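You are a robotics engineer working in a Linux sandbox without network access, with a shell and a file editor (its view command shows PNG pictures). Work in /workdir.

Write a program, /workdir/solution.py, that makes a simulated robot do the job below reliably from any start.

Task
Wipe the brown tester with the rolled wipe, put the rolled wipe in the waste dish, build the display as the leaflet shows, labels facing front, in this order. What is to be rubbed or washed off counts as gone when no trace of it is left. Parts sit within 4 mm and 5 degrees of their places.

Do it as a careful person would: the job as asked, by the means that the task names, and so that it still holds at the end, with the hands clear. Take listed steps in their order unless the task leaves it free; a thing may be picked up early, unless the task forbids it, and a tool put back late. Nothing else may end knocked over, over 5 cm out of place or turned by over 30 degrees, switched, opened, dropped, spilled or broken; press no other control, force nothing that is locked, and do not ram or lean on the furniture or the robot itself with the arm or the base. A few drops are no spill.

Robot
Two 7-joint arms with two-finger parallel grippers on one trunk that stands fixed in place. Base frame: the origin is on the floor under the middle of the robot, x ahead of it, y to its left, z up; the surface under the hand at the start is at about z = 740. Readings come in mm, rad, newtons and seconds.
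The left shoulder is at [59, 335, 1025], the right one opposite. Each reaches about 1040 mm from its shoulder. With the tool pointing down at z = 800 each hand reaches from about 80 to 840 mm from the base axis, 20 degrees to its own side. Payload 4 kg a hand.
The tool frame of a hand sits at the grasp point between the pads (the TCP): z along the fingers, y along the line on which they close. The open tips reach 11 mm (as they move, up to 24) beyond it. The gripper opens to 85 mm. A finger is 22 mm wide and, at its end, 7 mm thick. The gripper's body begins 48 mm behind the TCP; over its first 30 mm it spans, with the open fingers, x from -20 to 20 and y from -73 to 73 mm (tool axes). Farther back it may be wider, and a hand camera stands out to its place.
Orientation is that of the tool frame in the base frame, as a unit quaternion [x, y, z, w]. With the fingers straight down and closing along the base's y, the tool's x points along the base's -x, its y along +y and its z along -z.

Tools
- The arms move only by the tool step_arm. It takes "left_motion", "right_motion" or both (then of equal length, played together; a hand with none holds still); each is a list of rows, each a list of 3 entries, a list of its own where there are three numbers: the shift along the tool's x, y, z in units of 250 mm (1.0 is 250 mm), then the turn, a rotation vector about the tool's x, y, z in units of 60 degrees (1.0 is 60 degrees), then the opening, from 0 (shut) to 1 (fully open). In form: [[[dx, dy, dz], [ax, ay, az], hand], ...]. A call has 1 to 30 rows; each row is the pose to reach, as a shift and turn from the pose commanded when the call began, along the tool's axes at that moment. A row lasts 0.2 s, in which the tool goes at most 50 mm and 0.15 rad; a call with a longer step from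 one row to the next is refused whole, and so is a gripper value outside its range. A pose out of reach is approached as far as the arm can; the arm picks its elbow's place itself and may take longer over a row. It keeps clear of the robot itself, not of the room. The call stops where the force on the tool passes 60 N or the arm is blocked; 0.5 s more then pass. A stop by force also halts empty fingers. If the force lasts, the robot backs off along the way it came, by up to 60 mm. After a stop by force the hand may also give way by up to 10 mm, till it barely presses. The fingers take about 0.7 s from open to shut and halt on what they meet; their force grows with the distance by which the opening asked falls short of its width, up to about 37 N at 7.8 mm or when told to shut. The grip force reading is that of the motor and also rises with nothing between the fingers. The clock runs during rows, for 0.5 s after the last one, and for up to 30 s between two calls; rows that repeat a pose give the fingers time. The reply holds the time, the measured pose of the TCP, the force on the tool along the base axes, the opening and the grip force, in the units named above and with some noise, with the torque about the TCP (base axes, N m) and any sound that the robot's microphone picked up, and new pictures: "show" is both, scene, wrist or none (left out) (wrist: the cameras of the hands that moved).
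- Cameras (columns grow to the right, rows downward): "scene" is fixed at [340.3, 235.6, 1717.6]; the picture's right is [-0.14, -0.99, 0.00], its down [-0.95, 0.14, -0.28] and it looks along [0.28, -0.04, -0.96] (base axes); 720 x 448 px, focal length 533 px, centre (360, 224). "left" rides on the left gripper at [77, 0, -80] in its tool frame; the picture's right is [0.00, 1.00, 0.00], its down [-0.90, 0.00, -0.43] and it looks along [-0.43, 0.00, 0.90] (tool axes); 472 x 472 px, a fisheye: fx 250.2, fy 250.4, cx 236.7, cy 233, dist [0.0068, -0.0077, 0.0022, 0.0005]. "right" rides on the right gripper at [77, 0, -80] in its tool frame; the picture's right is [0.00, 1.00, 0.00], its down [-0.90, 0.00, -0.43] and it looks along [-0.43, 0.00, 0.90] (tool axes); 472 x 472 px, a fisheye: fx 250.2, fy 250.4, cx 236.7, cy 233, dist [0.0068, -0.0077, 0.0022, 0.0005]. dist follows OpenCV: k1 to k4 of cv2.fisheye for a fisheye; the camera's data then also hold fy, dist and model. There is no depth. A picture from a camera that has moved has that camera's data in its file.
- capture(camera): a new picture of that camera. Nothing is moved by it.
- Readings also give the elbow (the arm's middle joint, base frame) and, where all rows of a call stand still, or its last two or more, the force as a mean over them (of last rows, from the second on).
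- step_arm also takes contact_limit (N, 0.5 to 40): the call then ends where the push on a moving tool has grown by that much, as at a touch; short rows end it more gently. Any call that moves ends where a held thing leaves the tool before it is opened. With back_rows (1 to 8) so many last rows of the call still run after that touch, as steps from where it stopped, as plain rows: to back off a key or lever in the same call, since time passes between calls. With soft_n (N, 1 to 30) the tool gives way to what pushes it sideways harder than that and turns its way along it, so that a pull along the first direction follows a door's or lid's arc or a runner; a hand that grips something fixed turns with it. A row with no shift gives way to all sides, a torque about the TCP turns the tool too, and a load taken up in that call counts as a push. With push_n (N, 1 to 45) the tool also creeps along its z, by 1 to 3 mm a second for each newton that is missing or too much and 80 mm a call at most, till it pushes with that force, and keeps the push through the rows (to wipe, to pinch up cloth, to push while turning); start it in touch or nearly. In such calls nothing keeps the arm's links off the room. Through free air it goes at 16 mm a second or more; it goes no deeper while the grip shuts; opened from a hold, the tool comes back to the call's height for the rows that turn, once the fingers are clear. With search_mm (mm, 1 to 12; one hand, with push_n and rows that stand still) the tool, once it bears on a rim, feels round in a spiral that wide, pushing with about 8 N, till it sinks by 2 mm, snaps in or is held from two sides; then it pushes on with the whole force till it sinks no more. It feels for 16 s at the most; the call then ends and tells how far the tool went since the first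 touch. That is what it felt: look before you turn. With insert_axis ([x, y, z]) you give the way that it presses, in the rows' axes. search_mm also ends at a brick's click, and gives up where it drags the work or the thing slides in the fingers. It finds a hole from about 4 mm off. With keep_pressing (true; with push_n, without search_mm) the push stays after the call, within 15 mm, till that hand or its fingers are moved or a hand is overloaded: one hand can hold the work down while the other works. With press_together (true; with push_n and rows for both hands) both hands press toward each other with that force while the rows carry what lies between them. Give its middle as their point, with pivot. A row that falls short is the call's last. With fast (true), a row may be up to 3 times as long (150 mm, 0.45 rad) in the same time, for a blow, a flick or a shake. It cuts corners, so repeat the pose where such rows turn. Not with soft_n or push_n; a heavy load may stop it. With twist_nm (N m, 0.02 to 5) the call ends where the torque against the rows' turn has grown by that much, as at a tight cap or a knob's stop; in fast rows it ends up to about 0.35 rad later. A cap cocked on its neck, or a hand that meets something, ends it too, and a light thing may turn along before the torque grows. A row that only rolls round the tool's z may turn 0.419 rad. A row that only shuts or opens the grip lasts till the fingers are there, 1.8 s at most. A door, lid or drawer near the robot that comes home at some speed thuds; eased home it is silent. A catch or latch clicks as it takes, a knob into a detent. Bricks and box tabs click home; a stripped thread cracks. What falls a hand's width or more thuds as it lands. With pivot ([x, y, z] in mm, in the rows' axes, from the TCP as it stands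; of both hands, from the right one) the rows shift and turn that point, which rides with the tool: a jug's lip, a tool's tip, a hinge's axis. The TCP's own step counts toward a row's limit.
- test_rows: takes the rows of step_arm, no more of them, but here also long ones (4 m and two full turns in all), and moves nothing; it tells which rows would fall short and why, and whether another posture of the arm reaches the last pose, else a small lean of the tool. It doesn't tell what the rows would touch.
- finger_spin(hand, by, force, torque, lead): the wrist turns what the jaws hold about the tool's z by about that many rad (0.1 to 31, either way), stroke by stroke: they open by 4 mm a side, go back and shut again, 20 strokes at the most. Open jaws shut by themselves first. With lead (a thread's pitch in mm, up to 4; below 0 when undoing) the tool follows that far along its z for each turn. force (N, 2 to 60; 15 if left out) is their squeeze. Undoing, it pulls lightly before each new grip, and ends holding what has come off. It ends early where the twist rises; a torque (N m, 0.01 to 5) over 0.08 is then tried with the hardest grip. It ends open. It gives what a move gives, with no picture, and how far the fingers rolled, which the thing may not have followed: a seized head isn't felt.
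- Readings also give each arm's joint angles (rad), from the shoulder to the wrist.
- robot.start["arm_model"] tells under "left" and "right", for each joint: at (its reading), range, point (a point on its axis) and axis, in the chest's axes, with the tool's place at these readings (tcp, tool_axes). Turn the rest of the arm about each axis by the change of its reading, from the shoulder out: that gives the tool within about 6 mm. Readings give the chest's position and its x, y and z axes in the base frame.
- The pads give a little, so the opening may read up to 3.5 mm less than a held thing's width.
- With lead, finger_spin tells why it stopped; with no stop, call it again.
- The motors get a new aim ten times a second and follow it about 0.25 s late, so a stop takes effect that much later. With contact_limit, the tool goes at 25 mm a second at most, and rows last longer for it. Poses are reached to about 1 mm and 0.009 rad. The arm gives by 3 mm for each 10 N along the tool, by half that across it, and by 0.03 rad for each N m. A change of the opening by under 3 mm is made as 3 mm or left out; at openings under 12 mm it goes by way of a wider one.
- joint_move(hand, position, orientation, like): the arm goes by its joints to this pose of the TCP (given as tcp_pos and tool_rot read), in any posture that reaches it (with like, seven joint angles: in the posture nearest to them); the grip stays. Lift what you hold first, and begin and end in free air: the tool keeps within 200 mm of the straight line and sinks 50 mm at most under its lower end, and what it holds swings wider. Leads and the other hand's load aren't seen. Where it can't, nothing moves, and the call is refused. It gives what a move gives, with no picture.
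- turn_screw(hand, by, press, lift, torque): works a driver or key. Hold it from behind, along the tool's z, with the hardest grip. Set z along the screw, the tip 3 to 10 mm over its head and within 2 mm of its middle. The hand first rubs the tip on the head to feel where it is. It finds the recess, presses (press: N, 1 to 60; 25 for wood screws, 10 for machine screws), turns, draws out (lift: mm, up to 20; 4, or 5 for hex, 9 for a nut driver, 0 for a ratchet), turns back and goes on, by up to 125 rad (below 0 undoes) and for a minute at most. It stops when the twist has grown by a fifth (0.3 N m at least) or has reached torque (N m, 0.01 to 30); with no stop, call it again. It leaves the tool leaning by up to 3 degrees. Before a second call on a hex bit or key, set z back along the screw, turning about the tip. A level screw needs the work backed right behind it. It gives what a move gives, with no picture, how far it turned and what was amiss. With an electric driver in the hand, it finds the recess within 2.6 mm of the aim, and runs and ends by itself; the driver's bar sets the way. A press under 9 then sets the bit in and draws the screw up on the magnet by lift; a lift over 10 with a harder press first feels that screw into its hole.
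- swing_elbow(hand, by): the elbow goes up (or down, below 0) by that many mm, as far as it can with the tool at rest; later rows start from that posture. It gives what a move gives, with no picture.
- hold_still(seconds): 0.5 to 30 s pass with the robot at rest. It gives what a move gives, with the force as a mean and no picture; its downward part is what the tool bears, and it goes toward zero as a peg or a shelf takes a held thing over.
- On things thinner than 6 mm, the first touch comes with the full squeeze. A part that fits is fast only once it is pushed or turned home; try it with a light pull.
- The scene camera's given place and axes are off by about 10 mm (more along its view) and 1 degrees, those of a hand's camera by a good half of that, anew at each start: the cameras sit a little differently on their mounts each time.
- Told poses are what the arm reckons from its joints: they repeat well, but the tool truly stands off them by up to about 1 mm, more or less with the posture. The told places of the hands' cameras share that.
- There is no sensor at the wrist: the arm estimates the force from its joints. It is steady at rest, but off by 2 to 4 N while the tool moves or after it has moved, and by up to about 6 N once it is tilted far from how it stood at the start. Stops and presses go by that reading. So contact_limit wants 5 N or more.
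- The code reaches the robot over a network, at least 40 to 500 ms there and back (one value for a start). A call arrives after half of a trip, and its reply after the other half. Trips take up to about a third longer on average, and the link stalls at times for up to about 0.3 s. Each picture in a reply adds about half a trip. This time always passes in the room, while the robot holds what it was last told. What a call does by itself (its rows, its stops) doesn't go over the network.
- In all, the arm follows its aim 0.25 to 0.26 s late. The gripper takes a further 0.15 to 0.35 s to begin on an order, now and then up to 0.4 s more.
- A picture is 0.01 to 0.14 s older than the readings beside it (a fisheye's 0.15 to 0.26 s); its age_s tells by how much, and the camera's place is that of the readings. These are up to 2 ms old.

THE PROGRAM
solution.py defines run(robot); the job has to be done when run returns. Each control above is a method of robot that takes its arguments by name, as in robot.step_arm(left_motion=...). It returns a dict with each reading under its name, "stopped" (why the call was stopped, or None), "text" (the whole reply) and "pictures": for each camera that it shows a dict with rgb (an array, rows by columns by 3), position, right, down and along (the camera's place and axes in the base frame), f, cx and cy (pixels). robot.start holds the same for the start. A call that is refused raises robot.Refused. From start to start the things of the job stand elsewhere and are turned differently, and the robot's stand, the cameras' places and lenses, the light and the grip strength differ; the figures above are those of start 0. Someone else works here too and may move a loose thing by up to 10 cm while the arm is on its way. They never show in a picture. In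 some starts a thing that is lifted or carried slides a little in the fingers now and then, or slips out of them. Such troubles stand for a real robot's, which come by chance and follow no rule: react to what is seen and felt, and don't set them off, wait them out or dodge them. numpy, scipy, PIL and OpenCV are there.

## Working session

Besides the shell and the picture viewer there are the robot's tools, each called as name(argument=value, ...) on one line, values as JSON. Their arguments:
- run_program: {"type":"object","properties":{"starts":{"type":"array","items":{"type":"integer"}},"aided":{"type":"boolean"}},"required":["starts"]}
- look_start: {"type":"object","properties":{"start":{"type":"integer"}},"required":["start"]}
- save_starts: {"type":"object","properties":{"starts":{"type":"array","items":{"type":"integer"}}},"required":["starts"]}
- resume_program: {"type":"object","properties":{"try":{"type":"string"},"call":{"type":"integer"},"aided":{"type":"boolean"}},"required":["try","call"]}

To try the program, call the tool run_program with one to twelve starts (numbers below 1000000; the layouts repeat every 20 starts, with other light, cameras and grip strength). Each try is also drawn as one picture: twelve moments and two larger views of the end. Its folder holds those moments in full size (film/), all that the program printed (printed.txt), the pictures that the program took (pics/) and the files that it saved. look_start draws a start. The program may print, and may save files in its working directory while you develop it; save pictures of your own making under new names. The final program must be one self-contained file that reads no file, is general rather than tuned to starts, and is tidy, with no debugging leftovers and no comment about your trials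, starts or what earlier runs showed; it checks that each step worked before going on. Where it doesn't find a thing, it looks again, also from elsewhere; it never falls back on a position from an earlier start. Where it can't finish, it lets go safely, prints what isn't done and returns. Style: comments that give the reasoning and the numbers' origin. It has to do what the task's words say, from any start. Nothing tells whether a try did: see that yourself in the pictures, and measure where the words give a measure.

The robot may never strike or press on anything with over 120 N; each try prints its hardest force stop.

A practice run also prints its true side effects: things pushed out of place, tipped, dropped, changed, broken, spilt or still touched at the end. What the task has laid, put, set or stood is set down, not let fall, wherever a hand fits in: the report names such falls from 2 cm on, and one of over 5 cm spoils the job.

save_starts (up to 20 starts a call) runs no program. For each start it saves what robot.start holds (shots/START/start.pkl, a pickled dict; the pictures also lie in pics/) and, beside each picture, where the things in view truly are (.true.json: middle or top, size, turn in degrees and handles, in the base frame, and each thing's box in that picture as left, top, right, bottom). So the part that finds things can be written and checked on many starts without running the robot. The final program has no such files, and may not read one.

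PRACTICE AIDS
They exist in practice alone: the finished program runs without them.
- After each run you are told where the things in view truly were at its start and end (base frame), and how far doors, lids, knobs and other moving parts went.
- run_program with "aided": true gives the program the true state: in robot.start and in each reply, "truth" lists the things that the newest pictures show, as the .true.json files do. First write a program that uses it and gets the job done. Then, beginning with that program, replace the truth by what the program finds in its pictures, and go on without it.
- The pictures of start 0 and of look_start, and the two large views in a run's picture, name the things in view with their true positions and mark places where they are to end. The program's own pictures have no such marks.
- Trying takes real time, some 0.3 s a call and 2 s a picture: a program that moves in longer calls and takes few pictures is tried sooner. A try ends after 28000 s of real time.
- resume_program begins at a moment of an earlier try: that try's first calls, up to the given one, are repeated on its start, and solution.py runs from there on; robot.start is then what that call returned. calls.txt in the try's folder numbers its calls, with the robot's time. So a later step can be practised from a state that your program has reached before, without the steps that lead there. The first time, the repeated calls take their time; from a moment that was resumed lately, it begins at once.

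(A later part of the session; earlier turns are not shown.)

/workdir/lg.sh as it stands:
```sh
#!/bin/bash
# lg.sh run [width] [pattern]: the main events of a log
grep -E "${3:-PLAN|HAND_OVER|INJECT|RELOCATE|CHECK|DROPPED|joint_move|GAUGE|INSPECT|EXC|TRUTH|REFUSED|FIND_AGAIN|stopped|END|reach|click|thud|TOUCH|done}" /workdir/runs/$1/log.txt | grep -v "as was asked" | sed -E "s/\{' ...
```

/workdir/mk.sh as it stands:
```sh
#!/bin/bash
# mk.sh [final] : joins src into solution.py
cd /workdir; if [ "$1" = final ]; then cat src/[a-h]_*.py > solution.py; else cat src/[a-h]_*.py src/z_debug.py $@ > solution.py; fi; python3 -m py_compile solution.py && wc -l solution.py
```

run_program(starts=[89,90,91,92,93,94,95,96,97,98,99,101], aided=true)

```text
start 89: the program ran to its end; ended at 1160 s after 489 calls; force stops 0; side effects: none; picture: runs/034_start89/film.png
truly, at the start (base frame, mm): rolled wipe middle [552.0, -206.0, 757.0], its own corners [[560.0, -154.0, 764.0], [552.0, -173.0, 762.0], [566.0, -178.0, 749.0], [573.0, -154.0, 752.0]], 11% lying open; brown tester middle [624.0, -83.0, 801.0], turned -106.0 degrees; display dish top [564.0, 443.0, 752.0], turned -111.0 degrees; side cheek middle [730.0, 459.0, 810.0], turned -111.0 degrees; side cheek middle [653.0, 392.0, 810.0], turned -111.0 degrees; header card middle [757.0, 401.0, 805.0], turned -111.0 degrees; front rail middle [625.0, 451.0, 764.0], turned -111.0 degrees; pink tester middle [736.0, -268.0, 816.0], turned -108.0 degrees; teal tester middle [763.0, -100.0, 816.0], turned -87.0 degrees; orange tester middle [730.0, -181.0, 816.0], turned -94.0 degrees; grey tester middle [638.0, -247.0, 801.0], turned -89.0 degrees; display base middle [625.0, 120.0, 763.0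], turned -90.0 degrees; brown tester's flip lid middle [624.0, -83.0, 858.0], turned to -0.0 degrees (shut 0.0, open 150.0); waste dish middle [564.0, 443.0, 762.0], turned -111.0 degrees; teal tester's flip lid middle [762.0, -100.0, 887.0], turned to -0.0 degrees (shut 0.0, open 150.0); parts board middle [659.0, 438.0, 751.0], turned -111.0 degrees
truly, at the end (base frame, mm): rolled wipe middle [552.0, -206.0, 757.0], its own corners [[560.0, -154.0, 764.0], [552.0, -173.0, 762.0], [566.0, -178.0, 749.0], [573.0, -154.0, 752.0]], 11% lying open; brown tester middle [600.0, 166.0, 807.0], turned -88.0 degrees; display dish top [563.0, 443.0, 752.0], turned -111.0 degrees; side cheek middle [625.0, 12.0, 811.0], turned 0.0 degrees; side cheek middle [625.0, 228.0, 811.0], turned 0.0 degrees; header card middle [677.0, 121.0, 896.0], turned -90.0 degrees; front rail middle [573.0, 120.0, 782.0], turned -90.0 degrees; pink tester middle [649.0, 184.0, 847.0], turned -90.0 degrees; teal tester middle [651.0, 121.0, 847.0], turned -91.0 degrees; orange tester middle [649.0, 55.0, 847.0], turned -90.0 degrees; grey tester middle [601.0, 77.0, 807.0], turned -93.0 degrees; waste dish middle [563.0, 443.0, 762.0], turned -111.0 degrees; parts board middle [659.0, 438.0, 751.0], turned -111.0 degrees; pink tester's flip lid middle [648.0, 184.0, 918.0], turned to -0.0 degrees (shut 0.0, open 150.0); brown tester's flip lid middle [600.0, 166.0, 864.0], turned to -0.0 degrees (shut 0.0, open 150.0)
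truly, parts that move: brown tester's flip lid turns from 0 (shut) to 150 (open) degrees: -0 at the start, -0 to -0 on the way, -0 at the end; teal tester's flip lid turns from 0 (shut) to 150 (open) degrees: -0 at the start, -0 to -0 on the way, -0 at the end; grey tester's flip lid turns from 0 (shut) to 150 (open) degrees: -0 at the start, -0 to -0 on the way, -0 at the end; pink tester's flip lid turns from 0 (shut) to 150 (open) degrees: -0 at the start, -0 to -0 on the way, -0 at the end; orange tester's flip lid turns from 0 (shut) to 150 (open) degrees: -0 at the start, -0 to -0 on the way, -0 at the end; gift box right lid wing turns from 90 (shut) to 0 (open) degrees: 0 at the start, 0 to 0 on the way, 0 at the end

start 90: the program ran to its end; ended at 1172 s after 500 calls; force stops 0; side effects: none; picture: runs/034_start90/film.png
truly, at the start (base frame, mm): rolled wipe middle [521.0, -203.0, 757.0], its own corners [[526.0, -151.0, 764.0], [519.0, -170.0, 762.0], [533.0, -175.0, 749.0], [538.0, -150.0, 752.0]], 11% lying open; brown tester middle [586.0, -77.0, 801.0], turned -103.0 degrees; display dish top [568.0, 435.0, 752.0], turned -92.0 degrees; side cheek middle [720.0, 505.0, 810.0], turned -92.0 degrees; side cheek middle [669.0, 416.0, 810.0], turned -92.0 degrees; header card middle [764.0, 458.0, 805.0], turned -92.0 degrees; front rail middle [623.0, 463.0, 764.0], turned -92.0 degrees; pink tester middle [707.0, -256.0, 816.0], turned -105.0 degrees; teal tester middle [742.0, -91.0, 816.0], turned 50.0 degrees; orange tester middle [697.0, -169.0, 816.0], turned -91.0 degrees; grey tester middle [626.0, -242.0, 801.0], turned 42.0 degrees; brown tester's flip lid middle [586.0, -77.0, 858.0], turned to -0.0 degrees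 (shut 0.0, open 150.0); grey tester's flip lid middle [627.0, -242.0, 858.0], turned to -0.0 degrees (shut 0.0, open 150.0); orange tester's flip lid middle [696.0, -169.0, 887.0], turned to -0.0 degrees (shut 0.0, open 150.0); pink tester's flip lid middle [707.0, -256.0, 887.0], turned to -0.0 degrees (shut 0.0, open 150.0); teal tester's flip lid middle [742.0, -91.0, 887.0], turned to -0.0 degrees (shut 0.0, open 150.0)
truly, at the end (base frame, mm): rolled wipe middle [521.0, -203.0, 757.0], its own corners [[526.0, -151.0, 764.0], [519.0, -170.0, 762.0], [533.0, -175.0, 749.0], [538.0, -150.0, 752.0]], 11% lying open; brown tester middle [599.0, 164.0, 807.0], turned -90.0 degrees; display dish top [565.0, 435.0, 752.0], turned -91.0 degrees; side cheek middle [625.0, 12.0, 811.0], turned 0.0 degrees; side cheek middle [625.0, 228.0, 811.0], turned 0.0 degrees; header card middle [677.0, 121.0, 896.0], turned -90.0 degrees; front rail middle [573.0, 120.0, 782.0], turned -90.0 degrees; pink tester middle [650.0, 185.0, 847.0], turned -90.0 degrees; teal tester middle [650.0, 121.0, 847.0], turned -89.0 degrees; orange tester middle [648.0, 56.0, 847.0], turned -89.0 degrees; grey tester middle [601.0, 74.0, 807.0], turned -90.0 degrees; waste dish middle [565.0, 435.0, 762.0], turned -91.0 degrees; parts board middle [657.0, 462.0, 751.0], turned -92.0 degrees; pink tester's flip lid middle [649.0, 185.0, 918.0], turned to -0.0 degrees (shut 0.0, open 150.0); brown tester's flip lid middle [599.0, 164.0, 864.0], turned to -0.0 degrees (shut 0.0, open 150.0)
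truly, parts that move: brown tester's flip lid turns from 0 (shut) to 150 (open) degrees: -0 at the start, -0 to 0.1 on the way, -0 at the end; grey tester's flip lid turns from 0 (shut) to 150 (open) degrees: -0 at the start, -0 to -0 on the way, -0 at the end; orange tester's flip lid turns from 0 (shut) to 150 (open) degrees: -0 at the start, -0 to -0 on the way, -0 at the end; pink tester's flip lid turns from 0 (shut) to 150 (open) degrees: -0 at the start, -0 to -0 on the way, -0 at the end; teal tester's flip lid turns from 0 (shut) to 150 (open) degrees: -0 at the start, -0 to -0 on the way, -0 at the end

start 91: the program ran to its end; ended at 1165 s after 454 calls; force stops 0; side effects: none; picture: runs/034_start91/film.png
truly, at the start (base frame, mm): rolled wipe middle [568.0, -284.0, 757.0], its own corners [[564.0, -232.0, 764.0], [561.0, -252.0, 762.0], [575.0, -254.0, 749.0], [576.0, -229.0, 752.0]], 11% lying open; brown tester middle [600.0, -155.0, 801.0], turned -61.0 degrees; display dish top [564.0, 372.0, 752.0], turned -88.0 degrees; side cheek middle [711.0, 451.0, 810.0], turned -88.0 degrees; side cheek middle [666.0, 359.0, 810.0], turned -88.0 degrees; header card middle [758.0, 407.0, 805.0], turned -88.0 degrees; front rail middle [617.0, 403.0, 764.0], turned -88.0 degrees; pink tester middle [760.0, -306.0, 816.0], turned -96.0 degrees; teal tester middle [751.0, -136.0, 816.0], turned -75.0 degrees; orange tester middle [736.0, -222.0, 816.0], turned -82.0 degrees; grey tester middle [660.0, -306.0, 801.0], turned -77.0 degrees; brown tester's flip lid middle [600.0, -155.0, 858.0], turned to -0.0 degrees (shut 0.0, open 150.0); grey tester's flip lid middle [660.0, -306.0, 858.0], turned to -0.0 degrees (shut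 0.0, open 150.0); orange tester's flip lid middle [735.0, -222.0, 887.0], turned to -0.0 degrees (shut 0.0, open 150.0); display base middle [625.0, 70.0, 763.0], turned -90.0 degrees; pink tester's flip lid middle [759.0, -306.0, 887.0], turned to -0.0 degrees (shut 0.0, open 150.0)
truly, at the end (base frame, mm): rolled wipe middle [568.0, -284.0, 757.0], its own corners [[564.0, -232.0, 764.0], [561.0, -252.0, 762.0], [575.0, -254.0, 749.0], [576.0, -229.0, 752.0]], 11% lying open; brown tester middle [602.0, 114.0, 807.0], turned -89.0 degrees; display dish top [564.0, 372.0, 752.0], turned -88.0 degrees; side cheek middle [625.0, -38.0, 811.0], turned 0.0 degrees; side cheek middle [625.0, 178.0, 811.0], turned 0.0 degrees; header card middle [677.0, 70.0, 896.0], turned -90.0 degrees; front rail middle [573.0, 70.0, 782.0], turned -90.0 degrees; pink tester middle [649.0, 133.0, 847.0], turned -90.0 degrees; teal tester middle [649.0, 70.0, 847.0], turned -91.0 degrees; orange tester middle [649.0, 6.0, 847.0], turned -90.0 degrees; grey tester middle [601.0, 27.0, 807.0], turned -91.0 degrees; waste dish middle [564.0, 372.0, 762.0], turned -88.0 degrees; parts board middle [654.0, 404.0, 751.0], turned -89.0 degrees; pink tester's flip lid middle [648.0, 133.0, 918.0], turned to -0.0 degrees (shut 0.0, open 150.0); parts board middle [661.0, -226.0, 744.0], turned -87.0 degrees
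truly, parts that move: brown tester's flip lid turns from 0 (shut) to 150 (open) degrees: -0 at the start, -0 to -0 on the way, -0 at the end; grey tester's flip lid turns from 0 (shut) to 150 (open) degrees: -0 at the start, -0 to -0 on the way, -0 at the end; orange tester's flip lid turns from 0 (shut) to 150 (open) degrees: -0 at the start, -0 to -0 on the way, -0 at the end; pink tester's flip lid turns from 0 (shut) to 150 (open) degrees: -0 at the start, -0 to -0 on the way, -0 at the end; teal tester's flip lid turns from 0 (shut) to 150 (open) degrees: -0 at the start, -0 to -0 on the way, -0 at the end

start 92: the program ran to its end; ended at 1299 s after 489 calls; force stops 0; side effects: none; picture: runs/034_start92/film.png
truly, at the start (base frame, mm): rolled wipe middle [568.0, -304.0, 757.0], its own corners [[558.0, -253.0, 764.0], [557.0, -273.0, 762.0], [572.0, -273.0, 749.0], [570.0, -248.0, 752.0]], 11% lying open; brown tester middle [594.0, -164.0, 801.0], turned -86.0 degrees; display dish top [552.0, 330.0, 752.0], turned -84.0 degrees; side cheek middle [692.0, 421.0, 810.0], turned -84.0 degrees; side cheek middle [654.0, 326.0, 810.0], turned -84.0 degrees; header card middle [743.0, 381.0, 805.0], turned -84.0 degrees; front rail middle [602.0, 366.0, 764.0], turned -84.0 degrees; pink tester middle [750.0, -325.0, 816.0], turned 151.0 degrees; teal tester middle [731.0, -133.0, 816.0], turned -67.0 degrees; orange tester middle [727.0, -220.0, 816.0], turned -74.0 degrees; grey tester middle [663.0, -314.0, 801.0], turned -69.0 degrees; brown tester's flip lid middle [594.0, -164.0, 858.0], turned to -0.0 degrees (shut 0.0, open 150.0); grey tester's flip lid middle [663.0, -314.0, 858.0], turned to -0.0 degrees (shut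 0.0, open 150.0); orange tester's flip lid middle [726.0, -221.0, 887.0], turned to -0.0 degrees (shut 0.0, open 150.0); waste dish middle [552.0, 330.0, 762.0], turned -84.0 degrees; teal tester's flip lid middle [730.0, -133.0, 887.0], turned to -0.0 degrees (shut 0.0, open 150.0)
truly, at the end (base frame, mm): rolled wipe middle [568.0, -304.0, 757.0], its own corners [[558.0, -252.0, 764.0], [557.0, -273.0, 762.0], [572.0, -273.0, 749.0], [570.0, -248.0, 752.0]], 11% lying open; brown tester middle [602.0, 115.0, 807.0], turned -89.0 degrees; display dish top [551.0, 330.0, 752.0], turned -83.0 degrees; side cheek middle [626.0, -38.0, 811.0], turned 0.0 degrees; side cheek middle [625.0, 179.0, 811.0], turned 0.0 degrees; header card middle [677.0, 70.0, 896.0], turned -90.0 degrees; front rail middle [574.0, 70.0, 782.0], turned -90.0 degrees; pink tester middle [649.0, 135.0, 847.0], turned -90.0 degrees; teal tester middle [648.0, 70.0, 847.0], turned -90.0 degrees; orange tester middle [648.0, 7.0, 847.0], turned -89.0 degrees; grey tester middle [601.0, 26.0, 807.0], turned -90.0 degrees; waste dish middle [551.0, 330.0, 762.0], turned -83.0 degrees; parts board middle [638.0, 370.0, 751.0], turned -84.0 degrees; parts board middle [653.0, -234.0, 744.0], turned -79.0 degrees; pink tester's flip lid middle [648.0, 135.0, 918.0], turned to -0.0 degrees (shut 0.0, open 150.0)
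truly, parts that move: brown tester's flip lid turns from 0 (shut) to 150 (open) degrees: -0 at the start, -0 to 0.1 on the way, -0 at the end; grey tester's flip lid turns from 0 (shut) to 150 (open) degrees: -0 at the start, -0 to -0 on the way, -0 at the end; orange tester's flip lid turns from 0 (shut) to 150 (open) degrees: -0 at the start, -0 to -0 on the way, -0 at the end; teal tester's flip lid turns from 0 (shut) to 150 (open) degrees: -0 at the start, -0 to -0 on the way, -0 at the end; pink tester's flip lid turns from 0 (shut) to 150 (open) degrees: -0 at the start, -0 to -0 on the way, -0 at the end

start 93: the program ran to its end; ended at 1399 s after 490 calls; force stops 0; side effects: none; picture: runs/034_start93/film.png
truly, at the start (base frame, mm): rolled wipe middle [548.0, -161.0, 757.0], its own corners [[553.0, -109.0, 764.0], [547.0, -129.0, 762.0], [561.0, -133.0, 749.0], [566.0, -109.0, 752.0]], 11% lying open; brown tester middle [615.0, -36.0, 801.0], turned -104.0 degrees; display dish top [539.0, 488.0, 752.0], turned -95.0 degrees; side cheek middle [694.0, 549.0, 810.0], turned -95.0 degrees; side cheek middle [638.0, 464.0, 810.0], turned -95.0 degrees; header card middle [736.0, 500.0, 805.0], turned -95.0 degrees; front rail middle [595.0, 513.0, 764.0], turned -95.0 degrees; pink tester middle [721.0, -202.0, 816.0], turned 172.0 degrees; teal tester middle [755.0, -48.0, 816.0], turned -85.0 degrees; orange tester middle [724.0, -130.0, 816.0], turned -92.0 degrees; grey tester middle [651.0, -185.0, 801.0], turned -162.0 degrees; grey tester's flip lid middle [651.0, -185.0, 858.0], turned to -0.0 degrees (shut 0.0, open 150.0); brown tester's flip lid middle [615.0, -36.0, 858.0], turned to -0.0 degrees (shut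 0.0, open 150.0); pink tester's flip lid middle [721.0, -202.0, 887.0], turned to -0.0 degrees (shut 0.0, open 150.0); orange tester's flip lid middle [724.0, -130.0, 887.0], turned to -0.0 degrees (shut 0.0, open 150.0); parts board middle [650.0, -121.0, 744.0], turned -97.0 degrees
truly, at the end (base frame, mm): rolled wipe middle [548.0, -161.0, 757.0], its own corners [[553.0, -109.0, 764.0], [547.0, -129.0, 762.0], [561.0, -133.0, 749.0], [566.0, -109.0, 752.0]], 11% lying open; brown tester middle [601.0, 216.0, 807.0], turned -91.0 degrees; display dish top [537.0, 488.0, 752.0], turned -94.0 degrees; side cheek middle [625.0, 62.0, 811.0], turned 0.0 degrees; side cheek middle [626.0, 278.0, 811.0], turned 0.0 degrees; header card middle [678.0, 170.0, 896.0], turned -90.0 degrees; front rail middle [573.0, 170.0, 782.0], turned -90.0 degrees; pink tester middle [648.0, 233.0, 847.0], turned -89.0 degrees; teal tester middle [649.0, 170.0, 847.0], turned -91.0 degrees; orange tester middle [649.0, 107.0, 847.0], turned -92.0 degrees; grey tester middle [600.0, 125.0, 807.0], turned -92.0 degrees; waste dish middle [537.0, 488.0, 762.0], turned -94.0 degrees; parts board middle [631.0, 510.0, 751.0], turned -95.0 degrees; pink tester's flip lid middle [647.0, 233.0, 918.0], turned to -0.0 degrees (shut 0.0, open 150.0); brown tester's flip lid middle [601.0, 216.0, 864.0], turned to -0.0 degrees (shut 0.0, open 150.0); teal tester's flip lid middle [648.0, 170.0, 918.0], turned to -0.0 degrees (shut 0.0, open 150.0)
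truly, parts that move: grey tester's flip lid turns from 0 (shut) to 150 (open) degrees: -0 at the start, -0 to 0.1 on the way, -0 at the end; brown tester's flip lid turns from 0 (shut) to 150 (open) degrees: -0 at the start, -0 to 0.2 on the way, -0 at the end; pink tester's flip lid turns from 0 (shut) to 150 (open) degrees: -0 at the start, -0 to -0 on the way, -0 at the end; orange tester's flip lid turns from 0 (shut) to 150 (open) degrees: -0 at the start, -0 to -0 on the way, -0 at the end; teal tester's flip lid turns from 0 (shut) to 150 (open) degrees: -0 at the start, -0 to -0 on the way, -0 at the end

start 94: the program ran to its end; ended at 1128 s after 478 calls; force stops 0; side effects: none; picture: runs/034_start94/film.png
truly, at the start (base frame, mm): rolled wipe middle [542.0, -307.0, 757.0], its own corners [[547.0, -255.0, 764.0], [541.0, -274.0, 762.0], [555.0, -279.0, 749.0], [560.0, -254.0, 752.0]], 11% lying open; brown tester middle [608.0, -180.0, 801.0], turned -103.0 degrees; display dish top [555.0, 323.0, 752.0], turned -83.0 degrees; side cheek middle [695.0, 414.0, 810.0], turned -83.0 degrees; side cheek middle [657.0, 319.0, 810.0], turned -83.0 degrees; header card middle [746.0, 375.0, 805.0], turned -83.0 degrees; front rail middle [605.0, 359.0, 764.0], turned -83.0 degrees; pink tester middle [718.0, -372.0, 816.0], turned 72.0 degrees; teal tester middle [747.0, -190.0, 816.0], turned -84.0 degrees; orange tester middle [705.0, -260.0, 816.0], turned -31.0 degrees; grey tester middle [630.0, -344.0, 801.0], turned -86.0 degrees; brown tester's flip lid middle [607.0, -180.0, 858.0], turned to -0.0 degrees (shut 0.0, open 150.0); grey tester's flip lid middle [630.0, -344.0, 858.0], turned to -0.0 degrees (shut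 0.0, open 150.0); orange tester's flip lid middle [704.0, -261.0, 887.0], turned to -0.0 degrees (shut 0.0, open 150.0); pink tester's flip lid middle [718.0, -372.0, 887.0], turned to -0.0 degrees (shut 0.0, open 150.0); display base middle [625.0, 20.0, 763.0], turned -90.0 degrees
truly, at the end (base frame, mm): rolled wipe middle [542.0, -307.0, 757.0], its own corners [[547.0, -255.0, 764.0], [541.0, -274.0, 762.0], [555.0, -279.0, 749.0], [560.0, -254.0, 752.0]], 11% lying open; brown tester middle [600.0, 64.0, 807.0], turned -89.0 degrees; display dish top [554.0, 322.0, 752.0], turned -83.0 degrees; side cheek middle [625.0, -88.0, 811.0], turned 0.0 degrees; side cheek middle [625.0, 128.0, 811.0], turned 0.0 degrees; header card middle [677.0, 20.0, 896.0], turned -90.0 degrees; front rail middle [573.0, 20.0, 782.0], turned -90.0 degrees; pink tester middle [648.0, 84.0, 847.0], turned -89.0 degrees; teal tester middle [649.0, 21.0, 847.0], turned -91.0 degrees; orange tester middle [648.0, -44.0, 847.0], turned -89.0 degrees; grey tester middle [600.0, -23.0, 807.0], turned -91.0 degrees; waste dish middle [554.0, 322.0, 762.0], turned -83.0 degrees; parts board middle [641.0, 363.0, 751.0], turned -83.0 degrees; parts board middle [644.0, -265.0, 744.0], turned -96.0 degrees
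truly, parts that move: brown tester's flip lid turns from 0 (shut) to 150 (open) degrees: -0 at the start, -0 to -0 on the way, -0 at the end; grey tester's flip lid turns from 0 (shut) to 150 (open) degrees: -0 at the start, -0 to 0.1 on the way, -0 at the end; orange tester's flip lid turns from 0 (shut) to 150 (open) degrees: -0 at the start, -0 to -0 on the way, -0 at the end; pink tester's flip lid turns from 0 (shut) to 150 (open) degrees: -0 at the start, -0 to -0 on the way, -0 at the end; teal tester's flip lid turns from 0 (shut) to 150 (open) degrees: -0 at the start, -0 to -0 on the way, -0 at the end

start 95: the program ran to its end; ended at 1201 s after 489 calls; force stops 0; side effects: none; picture: runs/034_start95/film.png
truly, at the start (base frame, mm): rolled wipe middle [515.0, -179.0, 757.0], its own corners [[512.0, -127.0, 764.0], [508.0, -147.0, 762.0], [523.0, -149.0, 749.0], [524.0, -124.0, 752.0]], 11% lying open; brown tester middle [561.0, -44.0, 801.0], turned -95.0 degrees; display dish top [560.0, 423.0, 752.0], turned -94.0 degrees; side cheek middle [714.0, 488.0, 810.0], turned -94.0 degrees; side cheek middle [660.0, 401.0, 810.0], turned -94.0 degrees; header card middle [757.0, 440.0, 805.0], turned -94.0 degrees; front rail middle [616.0, 449.0, 764.0], turned -94.0 degrees; pink tester middle [708.0, -203.0, 816.0], turned -97.0 degrees; teal tester middle [717.0, -32.0, 816.0], turned 165.0 degrees; orange tester middle [684.0, -119.0, 816.0], turned -83.0 degrees; grey tester middle [621.0, -190.0, 801.0], turned -166.0 degrees; grey tester's flip lid middle [621.0, -190.0, 858.0], turned to -0.0 degrees (shut 0.0, open 150.0); brown tester's flip lid middle [560.0, -44.0, 858.0], turned to -0.0 degrees (shut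 0.0, open 150.0); orange tester's flip lid middle [683.0, -119.0, 887.0], turned to -0.0 degrees (shut 0.0, open 150.0); pink tester's flip lid middle [707.0, -203.0, 887.0], turned to -0.0 degrees (shut 0.0, open 150.0); teal tester's flip lid middle [717.0, -31.0, 887.0], turned to -0.0 degrees (shut 0.0, open 150.0)
truly, at the end (base frame, mm): rolled wipe middle [515.0, -179.0, 757.0], its own corners [[512.0, -127.0, 764.0], [508.0, -147.0, 762.0], [523.0, -149.0, 749.0], [524.0, -124.0, 752.0]], 11% lying open; brown tester middle [602.0, 216.0, 807.0], turned -92.0 degrees; display dish top [559.0, 423.0, 752.0], turned -93.0 degrees; side cheek middle [625.0, 62.0, 811.0], turned 0.0 degrees; side cheek middle [626.0, 278.0, 811.0], turned 0.0 degrees; header card middle [677.0, 169.0, 896.0], turned -90.0 degrees; front rail middle [574.0, 170.0, 782.0], turned -90.0 degrees; pink tester middle [649.0, 234.0, 847.0], turned -93.0 degrees; teal tester middle [647.0, 169.0, 847.0], turned -91.0 degrees; orange tester middle [650.0, 106.0, 847.0], turned -92.0 degrees; grey tester middle [602.0, 125.0, 807.0], turned -91.0 degrees; waste dish middle [559.0, 423.0, 762.0], turned -93.0 degrees; parts board middle [652.0, 447.0, 751.0], turned -94.0 degrees; pink tester's flip lid middle [648.0, 234.0, 918.0], turned to -0.0 degrees (shut 0.0, open 150.0); brown tester's flip lid middle [602.0, 216.0, 864.0], turned to -0.0 degrees (shut 0.0, open 150.0); teal tester's flip lid middle [647.0, 169.0, 918.0], turned to -0.0 degrees (shut 0.0, open 150.0)
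truly, parts that move: grey tester's flip lid turns from 0 (shut) to 150 (open) degrees: -0 at the start, -0 to 0.1 on the way, -0 at the end; brown tester's flip lid turns from 0 (shut) to 150 (open) degrees: -0 at the start, -0 to 0.1 on the way, -0 at the end; orange tester's flip lid turns from 0 (shut) to 150 (open) degrees: -0 at the start, -0 to -0 on the way, -0 at the end; pink tester's flip lid turns from 0 (shut) to 150 (open) degrees: -0 at the start, -0 to -0 on the way, -0 at the end; teal tester's flip lid turns from 0 (shut) to 150 (open) degrees: -0 at the start, -0 to -0 on the way, -0 at the end

start 96: the program ran to its end; ended at 1034 s after 437 calls; force stops 0; side effects: none; picture: runs/034_start96/film.png
truly, at the start (base frame, mm): rolled wipe middle [531.0, -217.0, 757.0], its own corners [[535.0, -165.0, 764.0], [529.0, -185.0, 762.0], [543.0, -189.0, 749.0], [548.0, -164.0, 752.0]], 11% lying open; brown tester middle [610.0, -86.0, 801.0], turned -75.0 degrees; display dish top [532.0, 370.0, 752.0], turned -92.0 degrees; side cheek middle [684.0, 440.0, 810.0], turned -92.0 degrees; side cheek middle [633.0, 352.0, 810.0], turned -92.0 degrees; header card middle [728.0, 394.0, 805.0], turned -92.0 degrees; front rail middle [587.0, 398.0, 764.0], turned -92.0 degrees; pink tester middle [723.0, -258.0, 816.0], turned 7.0 degrees; teal tester middle [736.0, -101.0, 816.0], turned -84.0 degrees; orange tester middle [707.0, -183.0, 816.0], turned -91.0 degrees; grey tester middle [633.0, -264.0, 801.0], turned -46.0 degrees; waste dish middle [532.0, 370.0, 762.0], turned -92.0 degrees; display base middle [625.0, 120.0, 763.0], turned -90.0 degrees; brown tester's flip lid middle [609.0, -86.0, 858.0], turned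 to -0.0 degrees (shut 0.0, open 150.0)
truly, at the end (base frame, mm): rolled wipe middle [531.0, -217.0, 757.0], its own corners [[535.0, -165.0, 764.0], [529.0, -185.0, 762.0], [543.0, -189.0, 749.0], [548.0, -164.0, 752.0]], 11% lying open; brown tester middle [600.0, 166.0, 807.0], turned -93.0 degrees; display dish top [532.0, 370.0, 752.0], turned -92.0 degrees; side cheek middle [625.0, 12.0, 811.0], turned 0.0 degrees; side cheek middle [625.0, 228.0, 811.0], turned 0.0 degrees; header card middle [677.0, 120.0, 896.0], turned -90.0 degrees; front rail middle [573.0, 120.0, 782.0], turned -90.0 degrees; pink tester middle [649.0, 184.0, 847.0], turned -89.0 degrees; teal tester middle [650.0, 121.0, 847.0], turned -90.0 degrees; orange tester middle [648.0, 57.0, 847.0], turned -89.0 degrees; grey tester middle [601.0, 75.0, 807.0], turned -90.0 degrees; waste dish middle [532.0, 370.0, 762.0], turned -92.0 degrees; parts board middle [624.0, 397.0, 751.0], turned -92.0 degrees; pink tester's flip lid middle [649.0, 184.0, 918.0], turned to -0.0 degrees (shut 0.0, open 150.0); brown tester's flip lid middle [599.0, 166.0, 864.0], turned to -0.0 degrees (shut 0.0, open 150.0)
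truly, parts that move: brown tester's flip lid turns from 0 (shut) to 150 (open) degrees: -0 at the start, -0 to -0 on the way, -0 at the end; grey tester's flip lid turns from 0 (shut) to 150 (open) degrees: -0 at the start, -0 to -0 on the way, -0 at the end; pink tester's flip lid turns from 0 (shut) to 150 (open) degrees: -0 at the start, -0 to -0 on the way, -0 at the end; orange tester's flip lid turns from 0 (shut) to 150 (open) degrees: -0 at the start, -0 to -0 on the way, -0 at the end; teal tester's flip lid turns from 0 (shut) to 150 (open) degrees: -0 at the start, -0 to -0 on the way, -0 at the end

start 97: the program ran to its end; ended at 1255 s after 450 calls; force stops 0; side effects: none; picture: runs/034_start97/film.png
truly, at the start (base frame, mm): rolled wipe middle [545.0, -314.0, 757.0], its own corners [[545.0, -261.0, 764.0], [540.0, -281.0, 762.0], [555.0, -284.0, 749.0], [558.0, -259.0, 752.0]], 11% lying open; brown tester middle [598.0, -181.0, 801.0], turned -98.0 degrees; display dish top [549.0, 343.0, 752.0], turned -105.0 degrees; side cheek middle [713.0, 376.0, 810.0], turned -105.0 degrees; side cheek middle [643.0, 302.0, 810.0], turned -105.0 degrees; header card middle [745.0, 321.0, 805.0], turned -105.0 degrees; front rail middle [609.0, 358.0, 764.0], turned -105.0 degrees; pink tester middle [736.0, -348.0, 816.0], turned -100.0 degrees; teal tester middle [753.0, -168.0, 816.0], turned -102.0 degrees; orange tester middle [717.0, -262.0, 816.0], turned -86.0 degrees; grey tester middle [636.0, -342.0, 801.0], turned -81.0 degrees; brown tester's flip lid middle [598.0, -181.0, 858.0], turned to -0.0 degrees (shut 0.0, open 150.0); grey tester's flip lid middle [636.0, -342.0, 858.0], turned to -0.0 degrees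 (shut 0.0, open 150.0); orange tester's flip lid middle [716.0, -262.0, 887.0], turned to -0.0 degrees (shut 0.0, open 150.0); display base middle [625.0, 20.0, 763.0], turned -90.0 degrees; pink tester's flip lid middle [736.0, -347.0, 887.0], turned to -0.0 degrees (shut 0.0, open 150.0)
truly, at the end (base frame, mm): rolled wipe middle [546.0, -314.0, 757.0], its own corners [[545.0, -261.0, 764.0], [541.0, -281.0, 762.0], [555.0, -284.0, 749.0], [558.0, -259.0, 752.0]], 11% lying open; brown tester middle [601.0, 65.0, 807.0], turned -88.0 degrees; display dish top [548.0, 343.0, 752.0], turned -105.0 degrees; side cheek middle [625.0, -88.0, 811.0], turned 0.0 degrees; side cheek middle [625.0, 128.0, 811.0], turned 0.0 degrees; header card middle [677.0, 20.0, 896.0], turned -90.0 degrees; front rail middle [574.0, 20.0, 782.0], turned -90.0 degrees; pink tester middle [647.0, 84.0, 847.0], turned -88.0 degrees; teal tester middle [650.0, 21.0, 847.0], turned -92.0 degrees; orange tester middle [649.0, -43.0, 847.0], turned -89.0 degrees; grey tester middle [600.0, -24.0, 807.0], turned -89.0 degrees; waste dish middle [548.0, 343.0, 762.0], turned -105.0 degrees; parts board middle [644.0, 348.0, 751.0], turned -105.0 degrees; parts board middle [642.0, -262.0, 744.0], turned -91.0 degrees
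truly, parts that move: brown tester's flip lid turns from 0 (shut) to 150 (open) degrees: -0 at the start, -0 to -0 on the way, -0 at the end; grey tester's flip lid turns from 0 (shut) to 150 (open) degrees: -0 at the start, -0 to -0 on the way, -0 at the end; orange tester's flip lid turns from 0 (shut) to 150 (open) degrees: -0 at the start, -0 to -0 on the way, -0 at the end; pink tester's flip lid turns from 0 (shut) to 150 (open) degrees: -0 at the start, -0 to -0 on the way, -0 at the end; teal tester's flip lid turns from 0 (shut) to 150 (open) degrees: -0 at the start, -0 to -0 on the way, -0 at the end

start 98: the program ran to its end; ended at 1097 s after 478 calls; force stops 0; side effects: none; picture: runs/034_start98/film.png
truly, at the start (base frame, mm): rolled wipe middle [534.0, -314.0, 757.0], its own corners [[540.0, -262.0, 764.0], [533.0, -282.0, 762.0], [547.0, -287.0, 749.0], [553.0, -262.0, 752.0]], 11% lying open; brown tester middle [604.0, -190.0, 801.0], turned -105.0 degrees; display dish top [563.0, 336.0, 752.0], turned -87.0 degrees; side cheek middle [708.0, 418.0, 810.0], turned -87.0 degrees; side cheek middle [665.0, 326.0, 810.0], turned -87.0 degrees; header card middle [756.0, 376.0, 805.0], turned -87.0 degrees; front rail middle [615.0, 369.0, 764.0], turned -87.0 degrees; pink tester middle [718.0, -374.0, 816.0], turned -107.0 degrees; teal tester middle [743.0, -206.0, 816.0], turned -86.0 degrees; orange tester middle [711.0, -287.0, 816.0], turned -93.0 degrees; grey tester middle [640.0, -348.0, 801.0], turned -88.0 degrees; brown tester's flip lid middle [603.0, -190.0, 858.0], turned to -0.0 degrees (shut 0.0, open 150.0); grey tester's flip lid middle [640.0, -348.0, 858.0], turned to -0.0 degrees (shut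 0.0, open 150.0); orange tester's flip lid middle [710.0, -287.0, 887.0], turned to -0.0 degrees (shut 0.0, open 150.0); pink tester's flip lid middle [718.0, -374.0, 887.0], turned to -0.0 degrees (shut 0.0, open 150.0); teal tester's flip lid middle [742.0, -206.0, 887.0], turned to -0.0 degrees (shut 0.0, open 150.0)
truly, at the end (base frame, mm): rolled wipe middle [534.0, -314.0, 757.0], its own corners [[540.0, -262.0, 764.0], [533.0, -282.0, 762.0], [547.0, -287.0, 749.0], [553.0, -262.0, 752.0]], 11% lying open; brown tester middle [601.0, 64.0, 807.0], turned -89.0 degrees; display dish top [563.0, 336.0, 752.0], turned -87.0 degrees; side cheek middle [625.0, -88.0, 811.0], turned 0.0 degrees; side cheek middle [625.0, 128.0, 811.0], turned 0.0 degrees; header card middle [677.0, 20.0, 896.0], turned -90.0 degrees; front rail middle [574.0, 20.0, 782.0], turned -90.0 degrees; pink tester middle [648.0, 84.0, 847.0], turned -89.0 degrees; teal tester middle [649.0, 20.0, 847.0], turned -90.0 degrees; orange tester middle [647.0, -43.0, 847.0], turned -90.0 degrees; grey tester middle [600.0, -26.0, 807.0], turned -88.0 degrees; waste dish middle [563.0, 336.0, 762.0], turned -87.0 degrees; parts board middle [652.0, 370.0, 751.0], turned -87.0 degrees; parts board middle [637.0, -276.0, 744.0], turned -98.0 degrees
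truly, parts that move: brown tester's flip lid turns from 0 (shut) to 150 (open) degrees: -0 at the start, -0 to -0 on the way, -0 at the end; grey tester's flip lid turns from 0 (shut) to 150 (open) degrees: -0 at the start, -0 to -0 on the way, -0 at the end; orange tester's flip lid turns from 0 (shut) to 150 (open) degrees: -0 at the start, -0 to -0 on the way, -0 at the end; pink tester's flip lid turns from 0 (shut) to 150 (open) degrees: -0 at the start, -0 to -0 on the way, -0 at the end; teal tester's flip lid turns from 0 (shut) to 150 (open) degrees: -0 at the start, -0 to -0 on the way, -0 at the end

start 99: the program ran to its end; ended at 1069 s after 458 calls; force stops 0; side effects: none; picture: runs/034_start99/film.png
truly, at the start (base frame, mm): rolled wipe middle [543.0, -317.0, 757.0], its own corners [[543.0, -264.0, 764.0], [538.0, -285.0, 762.0], [552.0, -288.0, 749.0], [555.0, -262.0, 752.0]], 11% lying open; brown tester middle [595.0, -184.0, 801.0], turned -97.0 degrees; display dish top [512.0, 294.0, 752.0], turned -97.0 degrees; side cheek middle [669.0, 350.0, 810.0], turned -97.0 degrees; side cheek middle [610.0, 267.0, 810.0], turned -97.0 degrees; header card middle [709.0, 299.0, 805.0], turned -97.0 degrees; front rail middle [569.0, 317.0, 764.0], turned -97.0 degrees; pink tester middle [734.0, -349.0, 816.0], turned -99.0 degrees; teal tester middle [738.0, -165.0, 816.0], turned 150.0 degrees; orange tester middle [715.0, -264.0, 816.0], turned -85.0 degrees; grey tester middle [645.0, -324.0, 801.0], turned -83.0 degrees; brown tester's flip lid middle [594.0, -184.0, 858.0], turned to -0.0 degrees (shut 0.0, open 150.0); grey tester's flip lid middle [645.0, -324.0, 858.0], turned to -0.0 degrees (shut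 0.0, open 150.0); orange tester's flip lid middle [714.0, -264.0, 887.0], turned to -0.0 degrees (shut 0.0, open 150.0); pink tester's flip lid middle [734.0, -349.0, 887.0], turned to -0.0 degrees (shut 0.0, open 150.0); teal tester's flip lid middle [738.0, -165.0, 887.0], turned to -0.0 degrees (shut 0.0, open 150.0)
truly, at the end (base frame, mm): rolled wipe middle [543.0, -317.0, 757.0], its own corners [[543.0, -264.0, 764.0], [538.0, -285.0, 762.0], [552.0, -288.0, 749.0], [555.0, -262.0, 752.0]], 11% lying open; brown tester middle [601.0, 65.0, 807.0], turned -89.0 degrees; display dish top [513.0, 294.0, 752.0], turned -97.0 degrees; side cheek middle [626.0, -88.0, 811.0], turned 0.0 degrees; side cheek middle [625.0, 128.0, 811.0], turned 0.0 degrees; header card middle [678.0, 21.0, 896.0], turned -90.0 degrees; front rail middle [574.0, 20.0, 782.0], turned -90.0 degrees; pink tester middle [649.0, 84.0, 847.0], turned -89.0 degrees; teal tester middle [649.0, 21.0, 847.0], turned -90.0 degrees; orange tester middle [648.0, -43.0, 847.0], turned -89.0 degrees; grey tester middle [601.0, -24.0, 807.0], turned -90.0 degrees; waste dish middle [513.0, 294.0, 762.0], turned -97.0 degrees; parts board middle [607.0, 312.0, 751.0], turned -97.0 degrees; parts board middle [640.0, -264.0, 744.0], turned -90.0 degrees
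truly, parts that move: brown tester's flip lid turns from 0 (shut) to 150 (open) degrees: -0 at the start, -0 to -0 on the way, -0 at the end; grey tester's flip lid turns from 0 (shut) to 150 (open) degrees: -0 at the start, -0 to -0 on the way, -0 at the end; orange tester's flip lid turns from 0 (shut) to 150 (open) degrees: -0 at the start, -0 to -0 on the way, -0 at the end; pink tester's flip lid turns from 0 (shut) to 150 (open) degrees: -0 at the start, -0 to -0 on the way, -0 at the end; teal tester's flip lid turns from 0 (shut) to 150 (open) degrees: -0 at the start, -0 to -0 on the way, -0 at the end

start 101: the program ran to its end; ended at 1218 s after 494 calls; force stops 0; side effects: none; picture: runs/034_start101/film.png
truly, at the start (base frame, mm): rolled wipe middle [506.0, -200.0, 757.0], its own corners [[500.0, -148.0, 764.0], [498.0, -168.0, 761.0], [514.0, -170.0, 750.0], [514.0, -145.0, 752.0]], 11% lying open; brown tester middle [549.0, -64.0, 801.0], turned -93.0 degrees; display dish top [531.0, 456.0, 752.0], turned -83.0 degrees; side cheek middle [669.0, 549.0, 810.0], turned -83.0 degrees; side cheek middle [633.0, 454.0, 810.0], turned -83.0 degrees; header card middle [721.0, 510.0, 805.0], turned -83.0 degrees; front rail middle [581.0, 492.0, 764.0], turned -83.0 degrees; pink tester middle [700.0, -219.0, 816.0], turned -95.0 degrees; teal tester middle [697.0, -40.0, 816.0], turned 93.0 degrees; orange tester middle [674.0, -136.0, 816.0], turned -81.0 degrees; grey tester middle [600.0, -221.0, 801.0], turned -76.0 degrees; brown tester's flip lid middle [549.0, -64.0, 858.0], turned to -0.0 degrees (shut 0.0, open 150.0); grey tester's flip lid middle [599.0, -221.0, 858.0], turned to -0.0 degrees (shut 0.0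, open 150.0); orange tester's flip lid middle [673.0, -136.0, 887.0], turned to -0.0 degrees (shut 0.0, open 150.0); teal tester's flip lid middle [697.0, -40.0, 887.0], turned to -0.0 degrees (shut 0.0, open 150.0); pink tester's flip lid middle [699.0, -219.0, 887.0], turned to -0.0 degrees (shut 0.0, open 150.0)
truly, at the end (base frame, mm): rolled wipe middle [506.0, -200.0, 757.0], its own corners [[500.0, -148.0, 764.0], [498.0, -168.0, 761.0], [514.0, -170.0, 750.0], [515.0, -145.0, 752.0]], 11% lying open; brown tester middle [601.0, 215.0, 807.0], turned -92.0 degrees; display dish top [527.0, 455.0, 752.0], turned -82.0 degrees; side cheek middle [625.0, 61.0, 811.0], turned 0.0 degrees; side cheek middle [625.0, 278.0, 811.0], turned 0.0 degrees; header card middle [677.0, 170.0, 896.0], turned -90.0 degrees; front rail middle [574.0, 169.0, 782.0], turned -90.0 degrees; pink tester middle [649.0, 235.0, 847.0], turned -94.0 degrees; teal tester middle [649.0, 168.0, 847.0], turned -90.0 degrees; orange tester middle [647.0, 107.0, 847.0], turned -92.0 degrees; grey tester middle [601.0, 126.0, 807.0], turned -93.0 degrees; waste dish middle [527.0, 455.0, 762.0], turned -82.0 degrees; parts board middle [614.0, 496.0, 751.0], turned -83.0 degrees; pink tester's flip lid middle [648.0, 235.0, 918.0], turned to -0.0 degrees (shut 0.0, open 150.0); brown tester's flip lid middle [601.0, 215.0, 864.0], turned to -0.0 degrees (shut 0.0, open 150.0); teal tester's flip lid middle [648.0, 168.0, 918.0], turned to -0.0 degrees (shut 0.0, open 150.0)
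truly, parts that move: brown tester's flip lid turns from 0 (shut) to 150 (open) degrees: -0 at the start, -0 to -0 on the way, -0 at the end; grey tester's flip lid turns from 0 (shut) to 150 (open) degrees: -0 at the start, -0 to -0 on the way, -0 at the end; orange tester's flip lid turns from 0 (shut) to 150 (open) degrees: -0 at the start, -0 to -0 on the way, -0 at the end; teal tester's flip lid turns from 0 (shut) to 150 (open) degrees: -0 at the start, -0 to -0 on the way, -0 at the end; pink tester's flip lid turns from 0 (shut) to 150 (open) degrees: -0 at the start, -0 to -0 on the way, -0 at the end
```

```bash
cd /workdir; for d in runs/034_*; do echo "== $d: $(cat $d/printed.txt | head -3 | cut -c1-200)"; grep -E "EXC|DROPPED|REFUSED|RECOVER|INSPECT \w+( cheek)? False" $d/log.txt | cut -c1-170 | head -8; done
```

```text
== runs/034_start101: 
 773.1 #320 DROPPED pink carry/pick/move/play [array([ 451.1,  520. , 1009.6]), array([ 691.8, -219.3,  918.9])]
 773.1 #320 EXC in install Dropped the pink is not where it was
 789.7 #328 RECOVER done
== runs/034_start89: 
 892.2 #389 DROPPED brown carry/place/travel/play [array([545.1, -59.5, 928.7]), array([ 450.5, -519.5, 1009.9])]
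 892.2 #389 EXC in install Dropped the brown is not where it was
 933.1 #402 RECOVER done
== runs/034_start90: 
 577.2 #244 EXC in install Moved the header is not where it was
 588.4 #250 RECOVER done
== runs/034_start91: 
 975.0 #384 DROPPED brown carry/pick/move/play [array([ 449.7,  519.9, 1010.7]), array([ 597.9, -154.5,  888.3])]
 975.0 #384 EXC in install Dropped the brown is not where it was
 980.5 #386 EXC in recover Trouble stopped in row 3 (right hand): the held thing left the tool; the commanded pose is now the measured one
 983.4 #388 RECOVER done
== runs/034_start92: 
== runs/034_start93: 
1117.4 #395 IS_SEATED INSPECT orange False off [ 1.1  0.6  0.1  0.2 -0.1 -3.5]
== runs/034_start94: 
== runs/034_start95: 
== runs/034_start96: 
== runs/034_start97: 
== runs/034_start98: 
 640.4 #289 DROPPED rail carry/pick/move/play [array([617.9, 369.7, 836.5]), array([ 443.9, -519.4, 1012.6])]
 640.4 #289 EXC in install Dropped the rail is not where it was
 655.8 #297 RECOVER done
== runs/034_start99: 
 693.8 #308 DROPPED pink carry/place/travel/play [array([ 449.5,  519.8, 1010.2]), array([ 730.9, -349.8,  993.6])]
 693.8 #308 EXC in install Dropped the pink is not where it was
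 708.8 #316 RECOVER done
```

```bash
cd /workdir; for s in 101 95 89 96; do echo == $s; grep -E "INSPECT (pink|teal|orange|brown|grey)" runs/034_start$s/log.txt | cut -c1-110; done; ./lg.sh 034_start91 200 "" | sed -n '/#383/,/#392/p' | head -30
```

```text
== 101
 834.3 #349 IS_SEATED INSPECT pink True off [-0.4  0.8 -0.   0.7 -0.7 -2.5]
 963.5 #399 IS_SEATED INSPECT teal True off [ 1.5  1.2 -0.2  0.7  0.4 -0.6]
1036.2 #428 IS_SEATED INSPECT orange True off [-0.3 -0.2  0.   0.5  0.1 -2.9]
1087.2 #450 IS_SEATED INSPECT brown True off [ 1.3 -0.4  1.4 -0.4 -1.  -1.5]
1144.7 #475 IS_SEATED INSPECT grey True off [-0.1 -0.6 -1.7 -0.8 -0.6  0.5]
1205.3 #491 IS_SEATED INSPECT pink True off [-0.3  0.6 -0.   0.6 -0.6 -4.7]
1205.3 #491 IS_SEATED INSPECT teal True off [ 1.2  1.4 -0.2  0.7  0.4 -2.8]
1205.3 #491 IS_SEATED INSPECT orange True off [-1.  -0.5 -0.1  0.4  0.1 -3.1]
1205.3 #491 IS_SEATED INSPECT brown True off [ 1.8 -0.4  0.8 -0.3 -1.  -1.4]
1205.3 #491 IS_SEATED INSPECT grey True off [-0.4 -1.3 -1.4 -0.8 -0.6 -0.4]
== 95
 817.5 #339 IS_SEATED INSPECT pink True off [-0.3  0.7 -0.1  0.   0.3  0.6]
 943.8 #390 IS_SEATED INSPECT teal True off [ 0.7 -0.5  0.1  0.7  0.3 -1.6]
1016.2 #419 IS_SEATED INSPECT orange True off [ 0.2  1.8  0.3  1.   0.2 -2.3]
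1070.9 #444 IS_SEATED INSPECT brown True off [-0.1 -1.3  1.8 -0.9 -0.4 -1. ]
1129.3 #470 IS_SEATED INSPECT grey True off [-0.6 -0.8 -1.  -0.9  0.4  0.8]
1188.5 #486 IS_SEATED INSPECT pink True off [-0.2 -0.8  0.  -0.   0.3 -1.7]
1188.5 #486 IS_SEATED INSPECT teal True off [ 0.3 -0.9  0.2  0.7  0.3 -0.6]
1188.5 #486 IS_SEATED INSPECT orange True off [-0.2  1.7  0.4  1.   0.2 -0.1]
1188.5 #486 IS_SEATED INSPECT brown True off [-0.1 -0.5  1.  -0.8 -0.5 -1.1]
1188.5 #486 IS_SEATED INSPECT grey True off [-0.6 -0.8 -1.  -0.9  0.4 -1.5]
== 89
 739.6 #325 IS_SEATED INSPECT pink True off [-0.5  0.9 -0.4  0.4  0.2  0.8]
 799.9 #349 IS_SEATED INSPECT teal True off [-0.1  4.4  0.2  0.9 -0.1  0.1]
 870.7 #378 IS_SEATED INSPECT orange True off [ 1.2  0.6  0.1  0.2  0.1 -2.4]
1042.5 #446 IS_SEATED INSPECT brown True off [ 0.3 -0.8  0.9 -0.3 -0.6  1.2]
1087.6 #469 IS_SEATED INSPECT grey True off [-1.3 -3.1 -1.  -1.4  0.1  0.9]
1146.2 #486 IS_SEATED INSPECT pink True off [-0.1  0.2 -0.4  0.3  0.2  0. ]
1146.2 #486 IS_SEATED INSPECT teal True off [-0.6  4.1 -0.2  0.9 -0.  -1.5]
1146.2 #486 IS_SEATED INSPECT orange True off [ 0.4  1.1 -0.5  0.2  0.1 -3.3]
1146.2 #486 IS_SEATED INSPECT brown True off [ 0.6 -1.2  0.4 -0.3 -0.6  2. ]
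1146.2 #486 IS_SEATED INSPECT grey True off [-2.1 -2.1 -1.3 -1.4  0.  -2.4]
== 96
 707.2 #318 IS_SEATED INSPECT pink True off [-0.2  1.4  0.4  0.7  0.2  2.3]
 773.5 #342 IS_SEATED INSPECT teal True off [-0.8  2.  -0.1  0.4  0.2 -0.6]
 834.4 #367 IS_SEATED INSPECT orange True off [ 0.1  0.7 -0.   0.9 -0.3 -1.1]
 887.6 #392 IS_SEATED INSPECT brown True off [ 0.1 -1.2  1.4  0.2 -0.6 -2.6]
 962.8 #419 IS_SEATED INSPECT grey True off [ 1.3  1.2 -1.   0.5 -0.7  0.2]
1022.9 #435 IS_SEATED INSPECT pink True off [-0.   1.6  0.1  0.7  0.2  2.4]
1022.9 #435 IS_SEATED INSPECT teal True off [-1.3  1.4 -0.   0.4  0.2 -2.8]
1022.9 #435 IS_SEATED INSPECT orange True off [-0.2  0.6 -0.   0.9 -0.3  0.6]
1022.9 #435 IS_SEATED INSPECT brown True off [ 0.3 -1.3  0.8  0.2 -0.6 -2. ]
1022.9 #435 IS_SEATED INSPECT grey True off [ 0.9  0.6 -0.7  0.5 -0.7  0.7]
```

```bash
cd /workdir; ./mk.sh; cp -r src src_035
```

```text
2145 solution.py
```

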